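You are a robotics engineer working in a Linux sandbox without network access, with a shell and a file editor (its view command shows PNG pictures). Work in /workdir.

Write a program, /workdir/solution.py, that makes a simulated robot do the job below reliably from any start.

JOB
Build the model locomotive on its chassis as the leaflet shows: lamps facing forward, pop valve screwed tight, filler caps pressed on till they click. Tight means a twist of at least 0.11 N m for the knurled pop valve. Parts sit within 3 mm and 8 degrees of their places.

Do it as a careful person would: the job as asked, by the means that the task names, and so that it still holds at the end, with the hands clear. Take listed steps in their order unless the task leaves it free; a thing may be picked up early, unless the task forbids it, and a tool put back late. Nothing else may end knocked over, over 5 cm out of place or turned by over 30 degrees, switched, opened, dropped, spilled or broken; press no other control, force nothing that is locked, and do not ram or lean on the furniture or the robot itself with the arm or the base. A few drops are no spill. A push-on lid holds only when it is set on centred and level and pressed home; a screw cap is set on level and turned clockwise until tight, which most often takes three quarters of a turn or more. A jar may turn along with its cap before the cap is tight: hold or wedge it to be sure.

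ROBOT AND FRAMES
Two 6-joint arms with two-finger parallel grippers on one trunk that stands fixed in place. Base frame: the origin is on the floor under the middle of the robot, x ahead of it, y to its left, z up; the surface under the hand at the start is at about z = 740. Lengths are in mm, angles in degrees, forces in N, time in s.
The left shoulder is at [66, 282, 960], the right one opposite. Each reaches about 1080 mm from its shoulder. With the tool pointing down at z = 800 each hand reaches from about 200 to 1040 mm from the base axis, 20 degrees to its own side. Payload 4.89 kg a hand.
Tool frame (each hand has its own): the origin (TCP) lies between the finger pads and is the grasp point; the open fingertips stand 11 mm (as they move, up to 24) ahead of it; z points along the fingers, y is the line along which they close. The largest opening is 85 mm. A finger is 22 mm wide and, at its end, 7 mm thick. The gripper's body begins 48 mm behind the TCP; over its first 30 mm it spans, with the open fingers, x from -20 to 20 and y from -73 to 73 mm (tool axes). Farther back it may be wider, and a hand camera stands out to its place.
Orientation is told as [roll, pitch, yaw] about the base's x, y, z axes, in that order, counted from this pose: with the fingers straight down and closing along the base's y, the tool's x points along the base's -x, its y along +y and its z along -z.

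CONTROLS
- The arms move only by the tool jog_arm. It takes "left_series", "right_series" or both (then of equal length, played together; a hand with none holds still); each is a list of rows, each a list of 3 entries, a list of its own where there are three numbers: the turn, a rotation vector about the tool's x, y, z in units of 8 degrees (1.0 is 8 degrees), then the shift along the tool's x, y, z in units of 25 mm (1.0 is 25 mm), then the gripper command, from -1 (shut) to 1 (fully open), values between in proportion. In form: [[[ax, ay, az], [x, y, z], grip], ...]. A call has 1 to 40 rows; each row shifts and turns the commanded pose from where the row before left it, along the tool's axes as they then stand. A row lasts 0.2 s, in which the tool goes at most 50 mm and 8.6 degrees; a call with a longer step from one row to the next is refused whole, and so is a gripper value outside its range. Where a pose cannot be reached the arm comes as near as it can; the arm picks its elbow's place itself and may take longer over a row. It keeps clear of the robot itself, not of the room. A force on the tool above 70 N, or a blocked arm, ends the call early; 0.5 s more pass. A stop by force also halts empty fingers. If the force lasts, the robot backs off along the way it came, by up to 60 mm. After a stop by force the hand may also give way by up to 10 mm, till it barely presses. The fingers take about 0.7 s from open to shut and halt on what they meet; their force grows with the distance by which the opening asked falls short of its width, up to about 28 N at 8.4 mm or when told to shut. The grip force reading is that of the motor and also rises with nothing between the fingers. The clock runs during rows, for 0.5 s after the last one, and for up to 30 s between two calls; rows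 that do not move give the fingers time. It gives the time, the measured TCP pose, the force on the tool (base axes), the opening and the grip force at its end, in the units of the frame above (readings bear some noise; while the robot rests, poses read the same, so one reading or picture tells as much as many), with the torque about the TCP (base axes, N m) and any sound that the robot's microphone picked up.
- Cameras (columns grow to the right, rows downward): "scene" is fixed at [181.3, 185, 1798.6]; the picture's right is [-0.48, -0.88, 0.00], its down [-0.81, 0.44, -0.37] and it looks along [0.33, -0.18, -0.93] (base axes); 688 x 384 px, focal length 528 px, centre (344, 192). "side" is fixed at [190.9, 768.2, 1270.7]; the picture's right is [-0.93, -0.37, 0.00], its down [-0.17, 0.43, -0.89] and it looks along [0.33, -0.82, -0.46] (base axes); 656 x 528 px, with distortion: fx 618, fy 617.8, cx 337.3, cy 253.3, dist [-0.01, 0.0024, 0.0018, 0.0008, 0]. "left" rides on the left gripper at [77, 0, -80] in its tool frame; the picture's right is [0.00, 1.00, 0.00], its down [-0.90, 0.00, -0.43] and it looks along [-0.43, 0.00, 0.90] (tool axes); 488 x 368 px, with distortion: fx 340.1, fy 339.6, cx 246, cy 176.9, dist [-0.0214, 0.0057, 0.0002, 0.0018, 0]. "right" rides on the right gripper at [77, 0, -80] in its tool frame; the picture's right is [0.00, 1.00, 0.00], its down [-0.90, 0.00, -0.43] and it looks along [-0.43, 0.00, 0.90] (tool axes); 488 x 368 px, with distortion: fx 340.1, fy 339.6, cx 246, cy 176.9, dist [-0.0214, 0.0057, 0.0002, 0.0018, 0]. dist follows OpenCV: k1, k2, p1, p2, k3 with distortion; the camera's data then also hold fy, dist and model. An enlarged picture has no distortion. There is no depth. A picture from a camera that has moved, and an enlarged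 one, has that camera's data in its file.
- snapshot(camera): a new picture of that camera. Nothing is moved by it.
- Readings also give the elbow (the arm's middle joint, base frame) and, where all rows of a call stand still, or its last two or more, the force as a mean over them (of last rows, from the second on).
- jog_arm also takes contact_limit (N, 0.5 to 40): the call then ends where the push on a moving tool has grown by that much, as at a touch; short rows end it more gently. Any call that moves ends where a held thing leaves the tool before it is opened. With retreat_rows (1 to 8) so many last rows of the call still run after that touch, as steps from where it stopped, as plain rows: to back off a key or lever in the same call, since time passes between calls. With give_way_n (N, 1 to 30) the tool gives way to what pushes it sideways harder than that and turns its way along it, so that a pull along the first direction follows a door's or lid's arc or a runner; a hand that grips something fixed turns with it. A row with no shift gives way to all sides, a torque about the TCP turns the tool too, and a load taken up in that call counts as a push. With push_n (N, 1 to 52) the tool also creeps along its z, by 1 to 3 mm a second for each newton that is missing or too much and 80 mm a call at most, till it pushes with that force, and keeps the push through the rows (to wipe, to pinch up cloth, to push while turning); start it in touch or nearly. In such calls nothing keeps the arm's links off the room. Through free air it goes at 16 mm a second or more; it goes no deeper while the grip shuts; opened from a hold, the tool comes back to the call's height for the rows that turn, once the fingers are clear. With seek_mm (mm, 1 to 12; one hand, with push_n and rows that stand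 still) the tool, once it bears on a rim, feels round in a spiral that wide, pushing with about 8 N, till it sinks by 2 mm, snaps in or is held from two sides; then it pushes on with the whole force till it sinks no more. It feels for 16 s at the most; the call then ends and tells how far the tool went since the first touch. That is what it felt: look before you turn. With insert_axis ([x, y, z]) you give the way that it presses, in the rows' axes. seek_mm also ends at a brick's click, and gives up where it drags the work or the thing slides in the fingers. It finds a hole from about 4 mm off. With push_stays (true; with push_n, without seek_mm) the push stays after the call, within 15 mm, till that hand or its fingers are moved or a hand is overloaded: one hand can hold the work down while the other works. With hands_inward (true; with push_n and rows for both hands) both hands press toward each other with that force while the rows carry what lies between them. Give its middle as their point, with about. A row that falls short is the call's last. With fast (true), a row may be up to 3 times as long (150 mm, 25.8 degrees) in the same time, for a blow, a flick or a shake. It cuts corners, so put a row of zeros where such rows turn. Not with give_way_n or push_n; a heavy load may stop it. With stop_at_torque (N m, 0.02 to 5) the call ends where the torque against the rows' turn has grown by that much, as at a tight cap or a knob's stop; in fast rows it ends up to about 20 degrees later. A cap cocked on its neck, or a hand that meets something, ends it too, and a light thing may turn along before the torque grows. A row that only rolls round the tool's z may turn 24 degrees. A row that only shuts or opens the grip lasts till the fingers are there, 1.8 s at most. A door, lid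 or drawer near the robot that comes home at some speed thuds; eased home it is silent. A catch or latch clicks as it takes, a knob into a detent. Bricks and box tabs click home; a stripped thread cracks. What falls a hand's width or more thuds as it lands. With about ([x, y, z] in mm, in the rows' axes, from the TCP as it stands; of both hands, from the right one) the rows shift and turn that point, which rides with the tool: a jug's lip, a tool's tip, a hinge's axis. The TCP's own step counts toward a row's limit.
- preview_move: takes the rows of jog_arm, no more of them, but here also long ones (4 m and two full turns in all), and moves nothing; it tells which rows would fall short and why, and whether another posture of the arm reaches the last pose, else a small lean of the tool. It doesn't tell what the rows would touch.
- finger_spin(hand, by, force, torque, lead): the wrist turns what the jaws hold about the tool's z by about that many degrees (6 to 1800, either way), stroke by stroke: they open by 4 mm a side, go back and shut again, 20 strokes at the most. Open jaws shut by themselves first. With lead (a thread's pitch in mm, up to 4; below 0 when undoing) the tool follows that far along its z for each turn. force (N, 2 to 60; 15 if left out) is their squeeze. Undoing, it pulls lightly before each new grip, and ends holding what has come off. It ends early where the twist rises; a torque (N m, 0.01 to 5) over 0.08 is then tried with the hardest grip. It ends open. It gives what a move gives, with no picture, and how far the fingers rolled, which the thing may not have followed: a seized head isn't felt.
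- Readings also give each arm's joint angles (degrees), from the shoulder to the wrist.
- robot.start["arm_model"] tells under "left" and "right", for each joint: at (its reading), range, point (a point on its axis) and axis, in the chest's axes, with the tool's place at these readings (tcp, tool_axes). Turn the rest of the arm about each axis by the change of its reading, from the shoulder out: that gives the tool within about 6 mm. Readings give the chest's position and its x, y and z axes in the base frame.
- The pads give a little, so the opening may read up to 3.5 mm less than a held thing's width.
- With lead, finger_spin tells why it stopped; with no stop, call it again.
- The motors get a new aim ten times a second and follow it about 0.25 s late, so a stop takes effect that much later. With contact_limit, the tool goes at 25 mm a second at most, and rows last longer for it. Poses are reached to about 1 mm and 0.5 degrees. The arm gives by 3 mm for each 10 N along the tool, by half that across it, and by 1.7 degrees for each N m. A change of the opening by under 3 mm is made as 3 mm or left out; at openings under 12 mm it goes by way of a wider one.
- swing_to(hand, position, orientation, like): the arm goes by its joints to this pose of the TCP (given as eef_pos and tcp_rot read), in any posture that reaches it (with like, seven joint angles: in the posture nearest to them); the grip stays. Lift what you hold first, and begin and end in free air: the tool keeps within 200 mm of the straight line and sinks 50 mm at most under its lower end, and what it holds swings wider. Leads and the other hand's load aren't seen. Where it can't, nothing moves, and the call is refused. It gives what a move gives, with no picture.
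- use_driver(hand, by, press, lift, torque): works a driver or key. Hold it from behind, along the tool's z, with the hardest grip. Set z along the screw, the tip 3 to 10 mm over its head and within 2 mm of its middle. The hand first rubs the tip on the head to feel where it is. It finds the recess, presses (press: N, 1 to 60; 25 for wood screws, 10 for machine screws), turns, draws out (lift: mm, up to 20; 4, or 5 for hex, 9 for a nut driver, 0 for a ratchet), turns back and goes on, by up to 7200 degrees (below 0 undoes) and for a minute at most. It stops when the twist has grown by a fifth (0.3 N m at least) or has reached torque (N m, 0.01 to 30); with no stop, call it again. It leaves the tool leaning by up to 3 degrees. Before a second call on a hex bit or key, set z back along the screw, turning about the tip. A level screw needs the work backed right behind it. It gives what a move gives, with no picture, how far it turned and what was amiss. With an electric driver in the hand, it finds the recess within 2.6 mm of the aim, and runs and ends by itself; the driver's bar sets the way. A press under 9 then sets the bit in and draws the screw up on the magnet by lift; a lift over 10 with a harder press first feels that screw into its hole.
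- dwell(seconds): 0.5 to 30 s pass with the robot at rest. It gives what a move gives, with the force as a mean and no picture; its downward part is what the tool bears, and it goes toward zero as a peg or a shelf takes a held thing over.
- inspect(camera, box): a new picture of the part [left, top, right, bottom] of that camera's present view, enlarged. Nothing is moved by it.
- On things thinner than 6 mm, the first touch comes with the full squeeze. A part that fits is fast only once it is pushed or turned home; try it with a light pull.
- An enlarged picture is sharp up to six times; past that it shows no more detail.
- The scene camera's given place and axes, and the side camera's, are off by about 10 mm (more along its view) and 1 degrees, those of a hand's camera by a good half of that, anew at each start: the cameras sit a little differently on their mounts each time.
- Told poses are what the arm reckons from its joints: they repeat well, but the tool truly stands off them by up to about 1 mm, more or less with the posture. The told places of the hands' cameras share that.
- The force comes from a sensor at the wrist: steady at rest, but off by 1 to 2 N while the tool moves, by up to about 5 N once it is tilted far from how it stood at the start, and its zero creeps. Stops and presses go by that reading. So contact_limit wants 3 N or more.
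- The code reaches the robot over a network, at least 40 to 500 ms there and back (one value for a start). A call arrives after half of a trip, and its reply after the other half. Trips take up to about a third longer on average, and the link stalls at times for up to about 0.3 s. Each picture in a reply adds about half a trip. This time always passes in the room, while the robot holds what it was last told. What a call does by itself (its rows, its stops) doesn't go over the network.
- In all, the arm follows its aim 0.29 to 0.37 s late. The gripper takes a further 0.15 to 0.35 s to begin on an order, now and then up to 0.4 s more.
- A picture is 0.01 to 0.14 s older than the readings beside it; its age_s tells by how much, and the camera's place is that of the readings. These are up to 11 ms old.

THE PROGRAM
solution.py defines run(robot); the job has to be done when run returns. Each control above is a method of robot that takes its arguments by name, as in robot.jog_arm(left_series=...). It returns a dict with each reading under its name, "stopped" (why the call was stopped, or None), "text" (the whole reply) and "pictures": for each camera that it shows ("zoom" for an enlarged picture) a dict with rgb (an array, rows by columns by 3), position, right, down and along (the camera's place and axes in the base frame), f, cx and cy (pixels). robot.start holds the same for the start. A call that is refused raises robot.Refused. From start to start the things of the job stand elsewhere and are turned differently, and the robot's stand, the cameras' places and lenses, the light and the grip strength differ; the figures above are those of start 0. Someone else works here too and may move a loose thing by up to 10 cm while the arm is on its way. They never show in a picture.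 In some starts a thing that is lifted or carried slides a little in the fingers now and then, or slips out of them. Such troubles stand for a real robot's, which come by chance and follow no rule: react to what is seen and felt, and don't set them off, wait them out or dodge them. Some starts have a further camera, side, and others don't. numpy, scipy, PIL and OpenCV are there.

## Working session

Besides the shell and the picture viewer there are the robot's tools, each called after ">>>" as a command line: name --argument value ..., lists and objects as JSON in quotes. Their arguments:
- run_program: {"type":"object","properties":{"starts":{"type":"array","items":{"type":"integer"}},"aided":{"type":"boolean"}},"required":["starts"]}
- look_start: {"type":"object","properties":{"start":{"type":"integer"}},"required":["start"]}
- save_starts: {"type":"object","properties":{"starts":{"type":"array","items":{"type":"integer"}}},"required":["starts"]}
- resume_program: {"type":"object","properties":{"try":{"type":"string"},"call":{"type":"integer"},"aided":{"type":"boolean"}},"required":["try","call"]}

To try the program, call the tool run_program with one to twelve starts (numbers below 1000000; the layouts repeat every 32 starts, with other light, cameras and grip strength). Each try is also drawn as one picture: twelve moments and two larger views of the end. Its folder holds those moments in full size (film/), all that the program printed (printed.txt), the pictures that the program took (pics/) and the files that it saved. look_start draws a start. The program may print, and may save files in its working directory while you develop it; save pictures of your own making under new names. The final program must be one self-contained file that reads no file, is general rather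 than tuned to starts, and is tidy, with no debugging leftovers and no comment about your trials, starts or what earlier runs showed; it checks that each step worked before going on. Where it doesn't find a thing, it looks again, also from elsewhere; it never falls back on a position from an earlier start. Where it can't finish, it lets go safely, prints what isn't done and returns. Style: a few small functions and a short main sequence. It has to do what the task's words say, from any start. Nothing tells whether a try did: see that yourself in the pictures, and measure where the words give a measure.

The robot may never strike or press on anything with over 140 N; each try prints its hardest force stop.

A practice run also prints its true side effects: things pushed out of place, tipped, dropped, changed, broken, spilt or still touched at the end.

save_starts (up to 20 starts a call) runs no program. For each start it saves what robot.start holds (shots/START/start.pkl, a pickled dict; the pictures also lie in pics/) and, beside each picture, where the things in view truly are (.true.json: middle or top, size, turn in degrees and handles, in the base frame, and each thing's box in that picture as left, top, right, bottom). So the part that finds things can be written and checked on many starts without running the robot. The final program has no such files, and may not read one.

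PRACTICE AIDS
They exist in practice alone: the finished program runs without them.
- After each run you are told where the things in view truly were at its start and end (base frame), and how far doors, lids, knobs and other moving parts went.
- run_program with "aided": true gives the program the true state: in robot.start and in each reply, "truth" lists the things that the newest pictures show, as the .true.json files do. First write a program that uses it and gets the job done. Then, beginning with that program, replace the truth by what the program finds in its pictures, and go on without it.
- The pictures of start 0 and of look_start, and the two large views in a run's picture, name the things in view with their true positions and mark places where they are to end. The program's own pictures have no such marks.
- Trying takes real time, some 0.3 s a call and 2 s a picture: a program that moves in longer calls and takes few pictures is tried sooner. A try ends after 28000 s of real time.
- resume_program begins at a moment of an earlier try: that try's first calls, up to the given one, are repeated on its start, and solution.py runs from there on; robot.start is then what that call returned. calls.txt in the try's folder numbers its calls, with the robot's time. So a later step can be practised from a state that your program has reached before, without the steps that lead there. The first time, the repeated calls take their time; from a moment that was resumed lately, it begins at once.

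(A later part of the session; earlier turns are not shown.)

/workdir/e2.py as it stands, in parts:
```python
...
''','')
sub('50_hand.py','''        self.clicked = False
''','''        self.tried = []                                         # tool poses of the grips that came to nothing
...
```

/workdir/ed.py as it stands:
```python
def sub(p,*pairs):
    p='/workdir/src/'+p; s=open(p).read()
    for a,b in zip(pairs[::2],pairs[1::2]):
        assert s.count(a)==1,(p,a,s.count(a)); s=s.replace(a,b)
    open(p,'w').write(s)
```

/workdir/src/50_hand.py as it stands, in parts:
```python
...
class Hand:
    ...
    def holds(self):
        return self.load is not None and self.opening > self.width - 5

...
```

```bash
cd /workdir; cat src/60_moving.py; cat src/85_handling.py
```

```text
# ---------------------------------------------------------------- moving among things

SURROUNDINGS = surroundings()
LEAFLET, LEAFLET_RANGE = (Shape(box(MOTLEY, (-half, half), (-1, 180), (0, 319))) for half in (216, 340))
LEAFLET_FOOT = pose(at(0, 121, TABLE_TOP + 2), turn(X, -32.6))
TRUNK = Thing(Shape(box(MOTLEY, (-200, 190), (-560, 560), (0, 800))), pose())


class Bench:
    """All that is known of the workplace."""

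    def __init__(self, robot):
        self.robot = robot
        self.hands = [Hand(robot, side) for side in ("right", "left")]
        self.steps = leaflet_steps()
        self.frame = self.chassis = None            # where the chassis stood at first, and the chassis now
        self.fixed, self.leaflet = [TRUNK], None
        self.loose, self.lost, self.built = [], [], {}
        self.duds = []                              # supposed parts that a close look did not bear out
        self.moves = 0                              # how often parts were rearranged for the step in hand
        self.begun = None                           # the last step to whose place a part was brought
        self.jostled = False                        # whether the chassis may have been pushed since it was seen
        self.rng = np.random.default_rng(0)

    def settle(self, frame):
        self.frame, self.chassis, self.leaflet = frame, Thing(CHASSIS, frame), Thing(LEAFLET_RANGE, frame @ LEAFLET_FOOT)
        self.fixed = [self.chassis, TRUNK, self.leaflet, *[Thing(thing.shape, frame) for thing in SURROUNDINGS]]

    def move_chassis(self, T):
        motion = T @ inverse(self.chassis.pose)
        for thing in (self.chassis, *self.built.values()):
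            thing.pose = motion @ thing.pose

    def seat(self, step):
        return self.chassis.pose @ step.place

    def missing(self, kind):
        """How many parts of this kind are neither built in nor known to lie somewhere."""
        known = sum(part.shape is kind for part in (*self.loose, *self.built.values()))
        return max(sum(step.kind is kind for step in self.steps) - known, 0)

    def lose(self, part):
        self.loose.remove(part)
        self.lost.append(part)

    def things(self, *without):
        return [thing for thing in (*self.loose, *self.built.values(), *self.fixed) if thing not in without]

    def floor(self, points):
        """The height of the mat or the table under the points."""
        local = apply(inverse(self.frame), points)
        (left, right), (near, far) = MAT_SPANS
        on_mat = (left < local[..., 0]) & (local[..., 0] < right) & (near < local[..., 1]) & (local[..., 1] < far)
        return self.frame[2, 3] + np.where(on_mat, MAT_TOP, TABLE_TOP)


def gaps(T, balls, things, plenty=12.0):
    """How far each of the balls (centre, radius), given in the frame T, is from the nearest of the things."""
    middle, half = (balls[:, :3].max(0) + balls[:, :3].min(0)) / 2, np.ptp(balls[:, :3], axis=0) / 2 + balls[:, 3].max()
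    back, least = inverse(T), np.full(len(balls), plenty)
    for thing in things:
        shape, relative = thing.shape, back @ thing.pose
        offset, spread = apply(relative, shape.centre) - middle, np.abs(relative[:3, :3])
        if max(np.max(np.abs(offset) - half - spread @ shape.half),
               np.max(np.abs(offset @ relative[:3, :3]) - shape.half - half @ spread)) < plenty:
            local = (balls[:, :3] - relative[:3, 3]) @ relative[:3, :3]
            outside = np.abs(local - shape.centre) - shape.half
            near = np.maximum(np.maximum(outside[:, 0], outside[:, 1]), outside[:, 2]) - balls[:, 3] < least
            least[near] = np.minimum(least[near], shape.distance(local[near]) - balls[near, 3])
    return least


def room(T, balls, things, plenty=12.0):
    return gaps(T, balls, things, plenty).min()


@lru_cache(maxsize=None)
def balls_of(shape):
    cloud = np.vstack([shape.hull[::2], shape.cloud[::len(shape.cloud) // 500 + 1]])
    return np.c_[cloud, np.zeros(len(cloud))]


def rest_pose(side):
    return pose(at(150, -850, 1100) * MIRROR[side], DOWN)


@lru_cache(maxsize=None)
def resting_neighbour(side):
    other, = set(MIRROR) - {side}
    return arm_at(other, joints_for(other, rest_pose(other))[0])[1]


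def apart(balls, others):
    return (np.linalg.norm(balls[:, None, :3] - others[:, :3], axis=2) - balls[:, 3:] - others[:, 3]).min()


def hand_room(side, tool, opening, things, plenty=12.0, neighbour=None):
    """The room round the hand and its arm at this pose; below zero if the arm cannot take it."""
    joints, margin = joints_for(side, tool)
    balls = hand_balls(round(opening))
    least = room(tool, balls, things, plenty) if margin > -1 else -20.0
    if least < 0:
        return least
    arm, other = arm_at(side, joints)[1], resting_neighbour(side) if neighbour is None else neighbour
    hand = np.c_[apply(tool, balls[::25, :3]), balls[::25, 3]]
    return min(room(pose(), arm[12:] + [0, 0, 0, 8], things, least), apart(hand, arm[:12]) - 30,
               apart(np.vstack([arm, hand]), other) - 40)


def leg(side, start, end, step):
    """Poses along a straight line, turned as the joints would turn the tool by themselves."""
    first, last = (joints_for(side, T)[0] for T in (start, end))
    count = int(max(np.linalg.norm(end[:3, 3] - start[:3, 3]) / step, np.abs(last - first).max() * 4 / step)) + 1
    tools = [start]
    for share in np.arange(1, count + 1) / count:
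        turned_to = arm_at(side, first + share * (last - first))[0][:3, :3] if share < 1 else end[:3, :3]
        tools += between(tools[-1], pose(start[:3, 3] + share * (end[:3, 3] - start[:3, 3]), turned_to), step * 1.2, 8.0)
    return tools[1:]


def routes(hand, target, rng):
    """Corner poses of ways to the target, the plainest first."""
    yield [target]
    start = hand.pose
    inside, outside = (pose(spot * MIRROR[hand.side], DOWN) for spot in (at(500, -150, 1080), at(470, -560, 1100)))
    for vias in ([], [outside], [inside]):
        for rise in (0, 15, 35, 60, 100, 150, 220):
            top = max(start[2, 3], target[2, 3]) + rise
            yield [shifted(start, (top - start[2, 3]) * Z), *vias, shifted(target, (top - target[2, 3]) * Z), target]
        for way in (40, 90, 150):
            yield [advanced(start, -way), *vias, advanced(target, -way), target]
            yield [shifted(advanced(start, -way), way * Z), *vias, shifted(advanced(target, -way), way * Z), target]
    for _ in range(30):
        hub = inside[:3, 3] + rng.uniform(-1, 1, 3) * [150, 400, 120]
        backed = [shifted(advanced(T, -rng.uniform(0, 60)), rng.uniform(0, 40) * Z) for T in (start, target)]
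        drawn = [shifted(T, rng.uniform(0, 0.7) * (hub - T[:3, 3]) + rng.uniform(0, 80) * Z) for T in backed]
        yield [backed[0], *drawn, backed[1], target]


def spare_room(bench, hand, tool):
    """The room round the hand and what it holds."""
    things = bench.things(hand.load and hand.load[0])
    other, = [arm_at(h.side, h.joints)[1] for h in bench.hands if h is not hand]
    least = hand_room(hand.side, tool, max(hand.asked, hand.opening), things, neighbour=other)
    return min(least, room(tool @ hand.load[1], balls_of(hand.load[0].shape), things)) if hand.load else least


def way_out(bench, hand, tool, direction, least):
    """The nearest pose along the direction at which the hand is in free air, or else the roomiest within reach."""
    tools = [shifted(tool, way * direction) for way in np.arange(least, 120, 6)]
    tools = [T for T in tools if joints_for(hand.side, T)[1] > -1]
    return max(tools, key=lambda T: min(round(spare_room(bench, hand, T)), 9), default=tool)


def wriggle_free(bench, hand):
    """Leads the hand by small steps, each easier than the last, toward free air and away from the joints' limits."""
    def ease(tool):
        return min(spare_room(bench, hand, tool), 9) + min(joints_for(hand.side, tool)[1], 20) / 5

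    tools = [hand.pose]
    while len(tools) < 30:
        steps = bench.rng.uniform(-1, 1, (40, 6)) * [3, 3, 3, 2, 2, 2] + np.r_[Z, O]
        best = max((nudged(tools[-1], step, tools[-1][:3, 3]) for step in steps), key=ease)
        if ease(best) < ease(tools[-1]) + 0.05:
            break
        tools.append(best)
    if len(tools) > 1:
        hand.play(tools[1:], contact_limit=10)


def low_route(bench, hand, target, bow):
    """Corner poses of a way, bent aside by `bow`, that carries the load just over whatever is under it.

    With them comes the harm that a fall on the way might do, which grows with the height and near the mat's rim."""
    def bottom(tool):
        return apply(tool @ hand.load[1], hand.load[0].shape.hull)[:, 2].min() - bench.frame[2, 3] - MAT_TOP

    tools, aside = [hand.pose, *leg(hand.side, hand.pose, target, 20.0)], bow * np.cross(Z, (target - hand.pose)[:3, 3])
    for k, share in enumerate(np.linspace(0, 1, len(tools))):
        tools[k] = shifted(tools[k], np.sin(np.pi * share) * aside + (0 < share < 1) * (25 - bottom(tools[k])) * Z)
        for _ in range(16 * (0 < share < 1)):
            lack = 11 - spare_room(bench, hand, tools[k])
            if lack <= 0:
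                break
            tools[k] = shifted(tools[k], (lack + 5) * Z)
    tools, steps = np.array(tools), np.arange(len(tools))
    tools[:, 2, 3] = (tools[:, 2, 3] - 30 * np.maximum(np.abs(steps - steps[:, None]) - 1, 0)).max(1)
    outward = np.abs((inverse(bench.frame) @ tools @ hand.load[1])[1:, 1, 3] - np.mean(MAT_SPANS[1])) - 110
    lengths = np.linalg.norm(np.diff(tools[:, :3, 3], axis=0), axis=1)
    return np.sum(lengths * [bottom(tool) for tool in tools[1:]] * (1 + np.maximum(outward, 0) / 20)), [*tools, target]


def find_route(bench, hand, target):
    """Legs of a way to the target that keeps clear of everything, or None."""
    ends = [(hand.pose, spare_room(bench, hand, hand.pose)), (target, max(spare_room(bench, hand, target), 2.0))]
    low = [low_route(bench, hand, target, bow) for bow in (0, -0.15, 0.15, -0.35, 0.35) if hand.load]
    low = [corners for _, corners in sorted(low, key=lambda way: way[0])]

    def clear(tool):
        wanted = [gap - 1 + 0.05 * np.linalg.norm((tool - T)[:3, 3]) for T, gap in ends]
        return spare_room(bench, hand, tool) >= min(enough, *wanted)

    trials = [(7.0, corners) for corners in low]
    trials += [(enough, corners) for enough in (10.0, 5.0, 2.0) for corners in routes(hand, target, bench.rng)]
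    for enough, corners in trials:
        pairs = [(a, b) for a, b in zip([hand.pose, *corners], corners) if b is target or not np.allclose(a, b)]
        tools = np.array([hand.pose] + [tool for a, b in pairs for tool in leg(hand.side, a, b, 12.0)])
        joints, margins = joints_for(hand.side, tools)
        smooth = np.abs(np.diff(joints, axis=0)).max(initial=0) < 20 and margins.min() >= min(0, margins[[0, -1]].min() - 0.5)
        if (smooth and all(clear(tools[k]) for k in sorted(range(1, len(tools)), key=lambda k: k * 0.618 % 1))
                and hand.reaches(tools[::-(len(tools) // 40 + 1)][::-1])):
            return pairs
    return None


def follow(hand, route):
    tools, heading = [], None
    for start, end in route:
        before, heading = heading, (end - start)[:3, 3]
        if tools and angle_between(before, heading) > 40:
            tools.append(start)             # a pause, or the arm would cut the corner
        tools += leg(hand.side, start, end, 22.0 if hand.load else 36.0)
    stopped = hand.play(tools)["stopped"]
    if stopped or np.linalg.norm((hand.pose - tools[-1])[:3, 3]) > 12:
        raise Setback(stopped or "the arm fell short")


def travel(bench, hand, target):
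    """Takes the hand to the target through free air."""
    route = find_route(bench, hand, target)
    if not route:
        raise Setback("no free way for the hand")
    follow(hand, route)


def ready_fingers(bench, hand, opening):
    """Opens or shuts the empty fingers, after backing off until nothing is in their sweep."""
    def free(tool):
        return all(hand_room(hand.side, tool, width, bench.things()) > 5 for width in np.linspace(hand.opening, opening, 6))

    if not free(hand.pose):
        tools = [shifted(hand.pose, way * direction) for way in range(10, 130, 10) for direction in (-hand.pose[:3, 2], Z)]
        travel(bench, hand, next(filter(free, tools), rest_pose(hand.side)))
    hand.set_fingers(opening)


def is_parked(hand):
    return np.linalg.norm((hand.pose - rest_pose(hand.side))[:3, 3]) < 30


def park(bench, hand):
    if not is_parked(hand):
        travel(bench, hand, rest_pose(hand.side))


def make_way_for(bench, hand):
    park(bench, *[other for other in bench.hands if other is not hand])
# ---------------------------------------------------------------- handling parts

def grasp(bench, plan, part):
    """Closes the fingers on the part; returns the pose at which they found it."""
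    hand, kind = plan.hand, part.shape
    LOG("  plan", hand.side, "cost", plan.cost, "w", plan.width, "grip", plan.grip[:3, 3], "leans", [angle_between((T @ plan.grip)[:3, 2], -Z).round() for T in (plan.start, plan.end)])
    hand.tried.append(plan.start @ plan.grip)
    make_way_for(bench, hand)
    ready_fingers(bench, hand, plan.opening)
    tool = plan.start @ plan.grip
    above = way_out(bench, hand, tool, -tool[:3, 2], 30)
    travel(bench, hand, advanced(above, -8))
    hand.slide(above, 4.0)
    start = last_look(bench, hand, part) @ plan.start
    tool = start @ plan.grip
    hand.slide(advanced(tool, -20), 8.0)
    if not hand.slide(tool, 5.0, contact_limit=6):
        if np.linalg.norm((hand.pose - tool)[:3, 3]) > 2:
            raise Setback(f"the fingers met something on their way to the {kind.name}")
        hand.slide(advanced(hand.pose, -2))
    hand.set_fingers(0)
    LOG("  gripped", kind.name, "opening", hand.opening, "of", plan.width, "miss", P6(inverse(tool) @ hand.pose), "F", hand.force)
    if not -plan.slack < hand.opening - plan.width < 2:
        raise Setback(f"the fingers did not close on the {kind.name}")
    return start


def take(bench, plan, part):
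    """Grips the part and lifts it clear."""
    hand, kind, start = plan.hand, part.shape, grasp(bench, plan, part)
    hand.load, hand.width = (part, centred_between_fingers(inverse(hand.pose) @ start, plan.grip)), hand.opening
    if abs(start[2, 2]) < 0.15 and start[2, 3] > bench.floor(start[:3, 3]) + 25 and kind in (DOOR, BUFFER):
        hand.slide(shifted(hand.pose, (kind.depth + 4) * start[:3, 2]), 4.0)          # out of the hole that it sticks in
    hand.slide(way_out(bench, hand, hand.pose, Z, 12), 5.0)


def last_look(bench, hand, part):
    """Makes sure that the part still lies under the fingers; returns the small motion that corrects its pose."""
    view, others = hand.view(apply(part.pose, part.shape.hull)), bench.things(part)
    T = fit_edges(part.shape, part.pose, [view], others, prior=leeway([1.5, 1.5, 0.3], [0.5, 0.5, 1.5]))
    support, count = edge_support(part.shape, T, [view], others)
    LOG("  last look", view.index, support, count, P6(T @ inverse(part.pose))[3:], apply(T, part.shape.centre) - part.centre)
    if count > 25 and support < 0.3:
        raise Setback(f"the {part.shape.name} is no longer where it was")
    motion, part.pose = T @ inverse(part.pose), T
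    return motion


def centred_between_fingers(held, grip):
    """The fingers square a part to themselves as they close."""
    closing = held[:3, :3] @ grip[:3, 1]
    squared = pose(O, aligning(closing, Y)) @ held
    return shifted(squared, -apply(squared, grip[:3, 3])[1] * Y)


def check_grip(bench, hand):
    """Looks how the part sits in the fingers, for it may have slid. The greater the slide, the clearer it has to show."""
    part, axes = hand.load[0], hand.pose[:3, :3]
    view, others = hand.view(apply(part.pose, part.shape.hull)), bench.things(part)
    sinking, pads = unit(axes[2, 1] * axes[:, 1] - Z), apply(hand.pose, (tip_reach(hand.opening) - 6) * Z)

    def belief(T):
        motion = T @ inverse(part.pose)
        return (even_support(part.shape, T, view, others) - np.linalg.norm(turn_vector(motion)) / 130
                - np.linalg.norm(apply(motion, pads) - pads) / 45)

    fits = [fit_edges(part.shape, part.pose, [view], others, prior=leeway([0.5, 0.15, 0.5], [0.7, 1.5, 0.7], axes))]
    if belief(fits[0]) < 0.55:
        prior = leeway([4, 0.15, 0.7], [0.7, 8, 0.7], np.c_[sinking, axes[:, 1], np.cross(sinking, axes[:, 1])])
        fits += [fit_edges(part.shape, nudged(part.pose, np.r_[way * sinking, angle * axes[:, 1]], pads), [view], others,
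                           prior=prior) for way, angle in grid((0, 3, 7), range(-24, 25, 6))]
    T = max(fits, key=belief)
    LOG("  in hand", view.index, belief(fits[0]), belief(T), (apply(T, part.shape.centre) - part.centre) @ axes, turn_vector(T @ inverse(part.pose)) @ axes)
    if belief(T) > 0.25:
        hand.load, part.pose = (part, inverse(hand.pose) @ T), T


def carry_over(bench, hand, end, way, height):
    """Brings the held part to this height over its place, and makes sure that the hand can follow it down."""
    part, above = hand.load[0], way_out(bench, hand, hand.holding_at(end), way, height + 8)
    travel(bench, hand, shifted(above, 6 * way))
    hand.slide(above, 3.0)
    check_grip(bench, hand)
    if hand_room(hand.side, hand.holding_at(end), hand.opening, bench.things(part)) < -1:
        raise Setback(f"the {part.shape.name} has slid too far in the fingers")


def let_go(bench, hand, way=Z):
    """Opens the fingers and backs the hand out into free air."""
    hand.load = None
    hand.set_fingers(opened(hand.opening))
    back = -hand.pose[:3, 2]

    def roominess(direction):
        return sum(min(spare_room(bench, hand, shifted(hand.pose, far * direction)), 2.5) for far in (3, 7, 12, 18, 26, 40))

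    direction = max((back, way, Z, unit(back + way), unit(back + Z)), key=roominess)
    hand.slide(way_out(bench, hand, hand.pose, direction, 30), 6.0)


def set_down(bench, hand, end):
    """Lowers the held part on to the mat and lets it go."""
    carry_over(bench, hand, end, Z, 4)
    hand.slide(hand.holding_at(shifted(end, 6 * Z)), 5.0, contact_limit=5)
    hand.slide(hand.holding_at(shifted(end, -6 * Z)), 2.0, contact_limit=3)
    if hand.load[0].pose[2, 3] > end[2, 3] + 10:
        raise Setback(f"something lies under the {hand.load[0].shape.name}")
    let_go(bench, hand)


def put_aside(bench, hand):
    """Sets the held part down on a free spot, turned as near as can be to the way it is held."""
    part = hand.load[0]
    spot, things = free_spot(bench, part, part.centre - 250 * Y * MIRROR[hand.side]), bench.things(part)
    up = part.pose[2, :3]
    rest = min((rest @ twin for rest in part.shape.rests for twin in part.shape.twins), key=lambda T: -T[2, :3] @ up)
    hanging = pose(O, part.pose[:3, :3]) @ pose(-part.shape.centre)
    ends = [pose(spot + lift * Z, turn(Z, yaw)) @ T for lift in (0, 5, 10, 20) for yaw in range(0, 360, 30)
            for T in (rest, shifted(hanging, -apply(hanging, part.shape.hull)[:, 2].min() * Z))]
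    set_down(bench, hand, max(ends, key=lambda T: 9 * is_vacant(bench, part, T)
                              + min(hand_room(hand.side, hand.holding_at(T), hand.opening + 6, things), 1)))


def tip_up(bench, bunker):
    """Stands up the bunker that lies on its face, rolling it over its lower edge by its top stub; tells whether it did."""
    edge, rise = apply(bunker.pose, BUNKER.hull[:, 0].min() * X), turn_vector(aligning(bunker.pose[:3, 2], Z))
    arc = [nudged(bunker.pose, np.r_[O, share * rise], edge) for share in np.linspace(0, 1, 31)]
    grips = grips_from(BUNKER, BUNKER.pinches[-1:])
    plan = best_plan(bench, bunker, replace(grips, levers=0 * grips.levers), arc[-1:])
    if plan:
        correction = grasp(bench, plan, bunker) @ inverse(plan.start)
        plan.hand.play([correction @ T @ plan.grip for T in arc])
        bunker.pose = correction @ plan.end
        let_go(bench, plan.hand)
    return bool(plan)


def rearrange(bench, part, most=np.inf):
    """Moves a part to where it lies handier, if that costs no more than so much; tells whether it did."""
    if part.shape is BUNKER and part.pose[2, 0] > 0.9:
        return tip_up(bench, part)
    plan = plan_setting_down(bench, part)
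    if not plan or plan.cost > most:
        return False
    take(bench, plan, part)
    set_down(bench, plan.hand, plan.end)
    bench.moves += 1
    return True


def ways_to_open_ground(bench, part):
    """Short level shifts of the part, first those that give it most room and lead away from the mat's rim."""
    inward = (np.mean(MAT_SPANS[1]) - apply(inverse(bench.frame), part.centre)[1]) * bench.frame[:3, 1]

    def merit(way):
        spaces = [gaps(shifted(part.pose, share * way + 3 * Z), balls_of(part.shape), standing_things(bench, part), 30.0)
                  for share in (0.3, 0.6, 1, 1.5)]
        return sum(space.mean() + 2 * min(space.min(), 0) for space in spaces) + way @ inward / 800 + 2 * bench.rng.random()

    return sorted(36 * spokes(Z, 24), key=merit, reverse=True)[:16]


def shove(bench, part):
    """Pushes a part toward open ground with the shut fingers, set behind it as low as there is room for."""
    middle, heights = apply(part.pose, part.shape.balance), apply(part.pose, part.shape.hull)[:, 2]
    heights, others = heights.min() + np.linspace(2, 0.75 * np.ptp(heights), 5), bench.things(part)
    for way, height, yaw in product(ways_to_open_ground(bench, part), heights, range(0, 360, 90)):
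        tool = pose(at(*middle[:2], height + tip_reach(0)), turn(Z, yaw + np.degrees(np.arctan2(way[1], way[0]))) @ DOWN)
        backed = [shifted(tool, -back * unit(way)) for back in range(0, 120, 2)]
        tool = next((T for T in backed if room(T, hand_balls(0), [part], 3.0) > 1.5), tool)
        stages = np.array([shifted(tool, offset) for offset in (O, way, 15 * Z, 40 * Z, way + 40 * Z)])
        for hand in sorted(bench.hands, key=lambda hand: MIRROR[hand.side][1] * middle[1]) if tool is not backed[0] else ():
            if joints_for(hand.side, stages)[1].min() > 3 and all(hand_room(hand.side, T, 0, others) > 1 for T in stages):
                LOG("  shove", part.shape.name, way, height - heights[0], yaw)
                make_way_for(bench, hand)
                ready_fingers(bench, hand, 0)
                travel(bench, hand, way_out(bench, hand, tool, Z, 15))
                if hand.slide(tool, 5.0, contact_limit=6):
                    hand.slide(shifted(tool, way), 4.0, contact_limit=15)
                part.pose = shifted(part.pose, (hand.pose - tool)[:3, 3] * [1, 1, 0])
                hand.slide(shifted(hand.pose, 4 * (Z - unit(way))))
                hand.slide(way_out(bench, hand, hand.pose, Z, 30), 6.0)
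                return
    raise Setback(f"the {part.shape.name} cannot be got at where it lies")


def clear_round(bench, part):
    """Moves away the nearest neighbour that hems the part in, or else the part itself."""
    def gap(other):
        return room(part.pose, balls_of(part.shape), [other], 60.0)

    for other in sorted((other for other in bench.loose if other is not part and gap(other) < 60), key=gap):
        if not examine(bench, other):
            return bench.lose(other)
        if rearrange(bench, other):
            return None
    return shove(bench, part)


def recover(bench):
    """Leaves both hands empty and in free air."""
    for hand in bench.hands:
        for _ in range(4):
            try:
                if hand.holds:
                    hand.slide(way_out(bench, hand, hand.pose, Z, 0), 5.0, contact_limit=10)
                    wriggle_free(bench, hand)
                    put_aside(bench, hand)
            except Setback as setback:
                print(f"Not set down yet: {setback}.")
        if hand.load:
            bench.lose(hand.load[0])
        if hand.load or spare_room(bench, hand, hand.pose) < 9:
            let_go(bench, hand)
        wriggle_free(bench, hand)
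```

```bash
cd /workdir; cat src/90_building.py; cat t46.py; cat t48.py; cat scene.py
```

```text
# ---------------------------------------------------------------- building

TIGHT = 0.15                # N m, safely over the 0.11 that the pop valve needs
PECKS = sorted(1.4 * grid(range(-2, 4), (-1, 0, 1), [0]), key=lambda spot: np.hypot(spot[0] / 2 - 0.2, spot[1]))[1:13]


def find_seat(bench, hand, step):
    """The step's place as the hand's camera sees it from here; the chassis may have crept."""
    chassis, others = bench.chassis, bench.things(bench.chassis)
    view = hand.view(apply(bench.seat(step), grid(*[(-55, 55)] * 2, (-30, 10))))
    T = fit_edges(CHASSIS, chassis.pose, [view], others, prior=leeway([1.5, 1.5, 0.01], [0.01, 0.01, 0.4]))
    support, count = edge_support(CHASSIS, T, [view], others)
    LOG("  chassis", view.index, support, count, (apply(T, step.place[:3, 3]) - bench.seat(step)[:3, 3]), P6(inverse(bench.frame) @ T))
    if support > 0.4 and count > 25:
        bench.move_chassis(T)
    return bench.seat(step)


def look_at_chassis(bench):
    """Measures anew where the chassis stands."""
    hand, chassis, views = hand_for(bench, bench.chassis.centre), bench.chassis, []
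    for _ in range(2):
        views.append(next_view(bench, hand, chassis, views, (280, 340), (12, 30)))
    others, reaches, prior = bench.things(chassis), (8, 6, 4, 2.5, 1.5, 1, 0.6, 0.4), leeway([10, 10, 0.01], [0.01, 0.01, 3])
    fits = [fit_edges(CHASSIS, chassis.pose, views, others, reaches[first:], prior) for first in (0, 2, 4)]
    supports = [edge_support(CHASSIS, T, views, others)[0] for T in fits]
    LOG("  chassis anew", views[0].index, np.round(supports, 2), P6(inverse(chassis.pose) @ fits[np.argmax(supports)]), P6(inverse(bench.frame) @ fits[np.argmax(supports)]))
    if max(supports) > 0.35:
        bench.move_chassis(fits[np.argmax(supports)])
    bench.jostled = False


def insert(bench, plan, step):
    """Sets the held part on its place, feeling for it if need be, until it has sunk on to its pegs as far as it will."""
    hand, kind, way = plan.hand, step.kind, plan.way
    twin, part = inverse(bench.seat(step)) @ plan.end, hand.load[0]
    hand.tried.append(plan.end @ plan.grip)

    def height():
        return (part.pose - end)[:3, 3] @ way - kind.proud

    def sink(offset):
        hand.slide(hand.holding_at(shifted(end, offset + (kind.depth + 4) * way)), 5.0, contact_limit=5)
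        hand.slide(hand.holding_at(shifted(end, offset - 3 * way)), 2.0, contact_limit=4)
        LOG("    touch", P6(inverse(end) @ part.pose), "F", hand.force, "op", hand.opening)
        if height() > kind.depth + 5:
            raise Setback(f"something is in the way of the {kind.name}")
        before = np.inf
        while 1.0 < height() < before - 1.5:
            before = height()
            hand.push(-way, 8, rows=8)
            LOG("    push", P6(inverse(end) @ part.pose), "F", hand.force)

    for _ in range(2):
        carry_over(bench, hand, bench.seat(step) @ twin, way, kind.depth)
        bench.begun, bench.jostled = step, bench.jostled or way[2] < 0.5
        end = find_seat(bench, hand, step) @ twin
        sink(O)
        for spot in PECKS if kind is BUFFER else ():        # rubbing would twist a buffer out of the fingers
            if height() > kind.depth - 4:
                LOG("    peck", spot)
                hand.slide(shifted(hand.pose, 3 * way))
                sink(bench.seat(step)[:3, :3] @ spot)
        if height() > 1.8:
            bench.jostled = True
            hand.push(-way, 12, seek_mm=4)
            LOG("    seek", P6(inverse(end) @ part.pose), "F", hand.force)
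        if height() <= np.clip(kind.depth - kind.proud - 2.5, 1.8, 5):
            return hand.tried.clear()
        hand.slide(shifted(hand.pose, (kind.depth + 4) * way), 4.0)
    raise Setback(f"the {kind.name} would not go on")


def put_on(bench, step, part):
    """Puts the part on its place, or else makes it easier to get at."""
    kind, goal = step.kind, bench.seat(step)
    plan = best_plan(bench, part, grips_for(kind), goal @ kind.twins, goal[:3, 2])
    cost = plan.cost if plan else np.inf
    if cost > AWKWARD + bench.moves and rearrange(bench, part, cost):
        return
    if not plan:
        return clear_round(bench, part)
    take(bench, plan, part)
    for hand in bench.hands:
        hand.clicked = False
    insert(bench, plan, step)
    part.pose = advanced(bench.seat(step) @ inverse(goal) @ plan.end, kind.proud)
    let_go(bench, plan.hand, plan.way)


def screw_tight(bench, valve):
    """Turns the valve clockwise until it has twice refused to go further."""
    valve.pose = pose(valve.pose[:3, 3], bench.chassis.pose[:3, :3])
    grips = grips_from(VALVE, VALVE.pinches[:1])
    plan = best_plan(bench, valve, grips[np.abs(grips.tools[:, :2, 2:]).max((1, 2)) < 0.01], valve.pose @ VALVE.twins)
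    if not plan:
        raise Setback("the pop valve cannot be gripped for turning")
    hand, refusals = plan.hand, 0
    grasp(bench, plan, valve)
    top = hand.pose[2, 3]
    for _ in range(8):
        reply = hand.note(bench.robot.finger_spin(hand=hand.side, by=720, torque=TIGHT, lead=1.5))
        refusals = refusals + 1 if "rose to the torque" in reply["text"] else 0
        LOG("  sunk", top - hand.pose[2, 3], hand.force)
        if refusals == 2:
            break
    valve.pose = shifted(valve.pose, (hand.pose[2, 3] - top) * Z)
    let_go(bench, hand)
    return refusals == 2


def press_home(bench, cap, seat):
    """Presses a cap down with the shut fingertips; tells whether it has clicked, or is felt to be fully down."""
    hand, reach = hand_for(bench, cap.centre), cap.shape.hull[:, 2].max() + tip_reach(0)
    over = cap.pose[:3, 3] + (reach + 10) * Z
    tool = max((pose(over, turn(Z, yaw) @ DOWN) for yaw in range(0, 360, 15)),
               key=lambda T: min(hand_room(hand.side, advanced(T, 10), 0, bench.things(cap)), 8)
               - np.linalg.norm(turn_vector(T @ inverse(hand.pose))) / 100)
    ready_fingers(bench, hand, 0)
    travel(bench, hand, advanced(tool, -8))
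    hand.slide(advanced(tool, 4), 3.0)
    hand.slide(advanced(tool, 14), 2.0, contact_limit=4)
    LOG("  touched", hand.pose[2, 3] - tip_reach(0) - 13 - bench.frame[2, 3], hand.force)
    for force in (34, 45):
        hand.push(-Z, force, rows=10)
        clicked = any(each.clicked for each in bench.hands)
        LOG("  pressed", clicked, hand.pose[2, 3] - tip_reach(0) - 13 - bench.frame[2, 3], hand.force)
        if clicked:
            break
    home = clicked or hand.pose[2, 3] - reach < seat[2, 3] - 0.3
    hand.slide(advanced(tool, -25))
    cap.pose = shifted(cap.pose, home * (seat - cap.pose)[2, 3] * Z)
    return home


def in_place(bench, step, part, proud=0.0):
    """Whether the part, as last seen, has sunk on to its pegs, or stands no more than so much too high on them."""
    kind, offsets = step.kind, inverse(bench.seat(step) @ step.kind.twins) @ part.pose
    shift = apply(inverse(bench.seat(step)), part.centre) - kind.centre
    angle = (angle_between(offsets[0][:3, 2], Z) if len(offsets) == ROUND
             else min(np.linalg.norm(turn_vector(offset)) for offset in offsets))
    LOG(*["  in place?", kind.name, shift, angle] * int(np.linalg.norm(shift) < 20))
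    return np.linalg.norm(shift[:2]) < 3.5 and -3.5 < shift[2] < 2.3 + proud and angle < 7.5


def part_on_seat(bench, step):
    """The part that is seen to sit on the step's place, or None."""
    supposed = Thing(step.kind, advanced(bench.seat(step), step.kind.proud))
    near = [part for part in bench.loose if part.shape is step.kind and np.linalg.norm(part.centre - supposed.centre) < 15]
    part = near[0] if near else supposed
    if not examine(bench, part, search=False) or not in_place(bench, step, part, step.kind.proud):
        return None
    bench.loose += [part] * (not near)
    return part


def attempt(bench, step):
    """Takes a step of the leaflet one stage on, and enters it as built once it has been seen to be right."""
    kind = step.kind
    if bench.jostled:
        look_at_chassis(bench)
    part = bench.begun is step and part_on_seat(bench, step) or find_part(bench, kind, bench.seat(step)[:3, 3])
    if not in_place(bench, step, part, kind.proud):
        return put_on(bench, step, part)
    if kind.proud and not (screw_tight(bench, part) if kind is VALVE else press_home(bench, part, bench.seat(step))):
        raise Setback(f"the {kind.name} is not fast yet")
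    if not kind.proud or examine(bench, part, search=False) and in_place(bench, step, part):
        bench.loose.remove(part)
        bench.built[step] = part
    return None


def safely(bench, action, *arguments):
    """Runs an action; after a setback it leaves the hands empty and clear."""
    try:
        action(bench, *arguments)
    except (Setback, ValueError, bench.robot.Refused) as setback:
        print(f"Setback: {setback}.")
        LOG("SETBACK", setback, traceback.format_exc() if isinstance(setback, ValueError) else "")
        bench.jostled = True
        recover(bench)


def fetch_out(bench, part):
    if not (examine(bench, part) and (not rearrange(bench, part) or examine(bench, part))):
        bench.lose(part)


def lay_out(bench):
    """Finds all the parts, and moves those into the open that the growing model would shut in."""
    for _ in range(3):
        if any(map(bench.missing, LARGEST_FIRST)):
            survey(bench)
    bench.fixed += [Thing(STAND, part.pose) for part in bench.loose if part.shape is FRONT and part.pose[2, 2] > 0.95]
    for _ in range(3):
        shut_in = [part for part in bench.loose if will_be_shut_in(bench, part)]
        for part in shut_in:
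            safely(bench, fetch_out, part)
        while bench.lost:
            look_around(bench, bench.lost.pop())
        if not shut_in:
            break


def carry_out(bench, step):
    """Does one step, starting afresh after each setback."""
    bench.moves = 0
    for hand in bench.hands:
        hand.tried.clear()
    for count in range(20):
        LOG("=====", step.kind.name)
        if count in (8, 14):
            bench.duds.clear()
            safely(bench, survey)
        safely(bench, attempt, step)
        if step in bench.built:
            return
    raise DeadEnd(f"the {step.kind.name} could not be put on")


def check_model(bench):
    """Looks the model over from all round, and strikes off the steps whose part may have shifted since."""
    hand, views = hand_for(bench, bench.chassis.centre), []
    whole = Thing(Shape(box(MOTLEY, (-125, 140), (-55, 55), (-25, 110))), bench.chassis.pose)
    for face in (at(1, 0, 1), at(0, -1, 1), at(-1, 0, 1), at(0, 1, 3)):
        aim(bench, hand, whole, [], (330, 400), (15, 30, 45), bench.frame[:3, :3] @ face)
        views += hand.quarters()
    for step, part in list(bench.built.items()):
        others = bench.things(part)
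        T = fit_edges(part.shape, part.pose, views, others, prior=leeway(3, 4))
        support, count = edge_support(part.shape, T, views, others)
        LOG("  check", step.kind.name, support, count, P6(inverse(part.pose) @ T))
        if count > 30 and (support < 0.35 or np.linalg.norm(apply(T, part.shape.centre) - part.centre) > 3):
            bench.loose.append(bench.built.pop(step))


def build(bench):
    """Carries out the steps that are still to do, in the leaflet's order."""
    for step in bench.steps:
        if step not in bench.built:
            carry_out(bench, step)


def run(robot):
    bench = Bench(robot)
    try:
        get_bearings(bench)
        lay_out(bench)
        build(bench)
        check_model(bench)
        build(bench)
    except Exception as trouble:
        print(f"Stopped: {trouble}.")
        LOG("STOPPED", traceback.format_exc())
    try:
        recover(bench)
        for hand in bench.hands:
            park(bench, hand)
    except (Setback, robot.Refused) as setback:
        print(f"The arms stay where they are: {setback}.")
    undone = [step.kind.name for step in bench.steps if step not in bench.built]
    print("Not done: " + ", ".join(undone) + "." if undone else "The locomotive is built.")
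from core import *
exec(open('scene.py').read())
def why(b,hand,target,n=60):
    ends=[(hand.pose,spare_room(b,hand,hand.pose)),(target,max(spare_room(b,hand,target),2.))]; print('ends',[e[1] for e in ends],joints_for(hand.side,hand.pose),joints_for(hand.side,target))
    low=[low_route(b,hand,target,bow)[1] for bow in (0,-.15,.15,-.35,.35) if hand.load]
    for i,corners in enumerate([*low,*islice(routes(hand,target,b.rng),n)]):
        pairs=[(a,c) for a,c in zip([hand.pose,*corners],corners) if c is target or not np.allclose(a,c)]
        tools=np.array([hand.pose]+[t for a,c in pairs for t in leg(hand.side,a,c,12.)])
        j,m=joints_for(hand.side,tools); r=np.array([spare_room(b,hand,t) for t in tools[::3]])
        k=m.argmin(); print(i,len(corners),'jump %.0f margin %.1f at %d/%d joint %d'%(np.abs(np.diff(j,axis=0)).max(),m.min(),k,len(m),np.minimum(j[k]-JOINT_RANGE[:,0],JOINT_RANGE[:,1]-j[k]).argmin()),'room %.1f at %d'%(r.min(),3*r.argmin()))
def put(b,side,T,opening):
    for h in b.hands: h.pose=rest_pose(h.side)
    h=[h for h in b.hands if h.side==side][0]; h.pose=T; h.opening=h.asked=opening; return h
if __name__=='__main__':
    b=bench_at('025_start68',45); p=[t for t in b.loose if t.shape is BOILER][0]
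    for yaw in range(0,360,30):
        T=pose(at(466,411,800+tip_reach(0)+30),turn(Z,yaw)@DOWN)
        if hand_room('right',T,0,b.things())>2: break
    h=put(b,'right',T,0); print(yaw); why(b,h,rest_pose('right'),50)
exec(open('t46.py').read().replace("__name__=='__main__'","0"))
R='027_start66'; b=bench_at(R,185); d=saved(R)[185]; p=min([t for t in b.loose if t.shape is LAMP],key=lambda t:np.linalg.norm(t.centre-d['tool'][:3,3]))
for h in b.hands: h.pose=rest_pose(h.side)
h=put(b,'right',d['tool'],16.6); h.load=(p,inverse(d['tool'])@p.pose)
step=b.steps[16]; seat=b.seat(step); print('hover',P6(inverse(seat)@p.pose))
h.pose=h.holding_at(shifted(seat,15.7*Z)); p.pose=h.pose@h.load[1]
h.robot.held["right"]=16.6; h.width=16.6; Hand.view=lambda s,p=None:None; import core; core.check_grip=lambda b,h:None
for w in range(0,20,10):
    T=shifted(h.pose,w*Z); print(w,round(spare_room(b,h,T),1),joints_for('right',T)[1].round(1),joints_for('right',T)[0].round())
h.robot.T['right']=h.pose.copy(); h.bias=O
t0=time.time(); h.slide(way_out(b,h,h.pose,Z,0),5.); wriggle_free(b,h) ; print('after',P6(inverse(seat)@p.pose),spare_room(b,h,h.pose),joints_for('right',h.pose),time.time()-t0)
h.robot.held['right']=16.6
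try: put_aside(b,h); print('aside',P6(inverse(b.frame)@p.pose))
except Setback as e: print(e)
print(joints_for('right',rest_pose('right')))
"""rebuilds bench + evidence from saved views"""
import glob
exec(open('truth.py').read()); exec(open('mock.py').read())
_D={}
def saved(run):
    if run not in _D:
        _D.clear(); _D[run]=pickle.load(open(sorted(glob.glob('/workdir/runs/'+run+'*'))[0]+'/views.pkl','rb'))
    return _D[run]
def view_at(run,i):
    d=dict(saved(run)[i])
    if 'jpg' in d: d['rgb']=cv2.imdecode(d['jpg'],1)
    v=View(d,d['camera'],[Thing(finger_shape(round(d['opening'])),d['tool'])]); v.d=d; v.index=i; return v
def bench_at(run,i):
    d=saved(run)[i]; b=Bench(Mock(0)); b.settle(d['frame']); b.leaflet.shape=LEAFLET; b.chassis.pose=d.get('chassis',d['frame']); th=[Thing(KN[n],T) for n,T in d['known']]; n=d.get('nloose',len(th))
    b.loose=th[:n]; b.built=dict(zip(b.steps,th[n:])); return b
def target(b,v,kind=None):
    c=[t for t in (*b.loose,*b.built.values()) if kind in (None,t.shape)]
    return min(c,key=lambda t:np.linalg.norm(v.project(t.centre)-v.size/2))
```

```bash
cd /workdir; export OMP_NUM_THREADS=1 OPENBLAS_NUM_THREADS=1 DEVLOG=/tmp/x.log; cp -r src src_ctx10; cat ed.py; python3 - <<'E'
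from ed import sub
sub('50_hand.py','self.opening > self.width - 5','self.opening > max(self.width - 5, self.width / 2)')
E
ls runs | tail -8; W=220 ./L 031_start77 | grep -n -B14 -A8 "no free way" | head -60
```

```text
def sub(p,*pairs):
    p='/workdir/src/'+p; s=open(p).read()
    for a,b in zip(pairs[::2],pairs[1::2]):
        assert s.count(a)==1,(p,a,s.count(a)); s=s.replace(a,b)
    open(p,'w').write(s)
030_start72
030_start76
031_start77
031_start78
031_start79
031_start96
031_start97
031_start99
228-910#593 in place? coal bunker [-0.51 -0.12 -0.39] 0.12
229-910#593 ===== cab front
230-915#599 examined cab front left 149 0.78 0.85 0.0 [-0.2 1.7 -0.9 -0. 0.3 -0.2]
231-915#599 plan left cost 1.1 w 7.6 grip [0. -0.05 87.16] leans [(10.0), (10.0)]
232-918#606 last look 150 0.77 175 [-0.03 0.04 -0.11] [-0.05 -0.03 0. ]
233-920#609 gripped cab front opening 7.5 of 7.6 miss [-0.03 0.2 0.6 0.33 -0.14 -0.26] F [-0.8 -0.1 1.5]
234-926#614 in hand 151 0.68 0.68 [0.02 0.01 -0.01] [0.01 0.1 -0. ]
235-927#615 chassis 152 0.99 150 [-0.23 0.1 0. ] [0.16 0.31 0. -0. 0. 0.14]
236-930#617 touch [-0.24 0.16 -0.26 0.09 0.19 -0.14] F [-0.8 0.3 2.1] op 7.5
237-932#619 ===== cab front
238-943#626 examined cab front left 154 0.76 0.46 0.0 [-0.1 -0.1 0.1 0. 0.1 0.4]
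239-943#626 in place? cab front [0.03 0.17 0.13] 0.37
240-943#626 in place? cab front [0.03 0.17 0.13] 0.37
241-943#626 ===== cab roof
242:960#626 SETBACK no free way for the hand 
243-965#627 ===== cab roof
244-969#633 chassis anew 155 [0.89 0.89 0.89] [0.11 0.31 -0. -0. 0. 0.05] [0.27 0.62 0. -0. 0. 0.18]
245-978#641 examined cab roof right 158 0.69 0.71 0.0 [-0.5 -0.7 0.2 0. 0.6 -179.7]
246-979#641 plan right cost 1.68 w 29.6 grip [1.68 0. 28.99] leans [(12.0), (5.0)]
247-981#646 last look 159 0.71 295 [0.03 0.01 -0.11] [-0.13 0.29 -0. ]
248-983#649 gripped cab roof opening 29.9 of 29.6 miss [-0.18 -0.01 0.04 -0.29 0. -0.38] F [0.9 -0.7 0.9]
249-994#654 in hand 160 0.76 0.76 [-0.03 -0.01 -0.05] [0.06 0.07 0.07]
250-994#655 chassis 161 0.9 28 [0.21 0.39 -0. ] [-0.12 0.7 0. -0. 0. 0.09]
```

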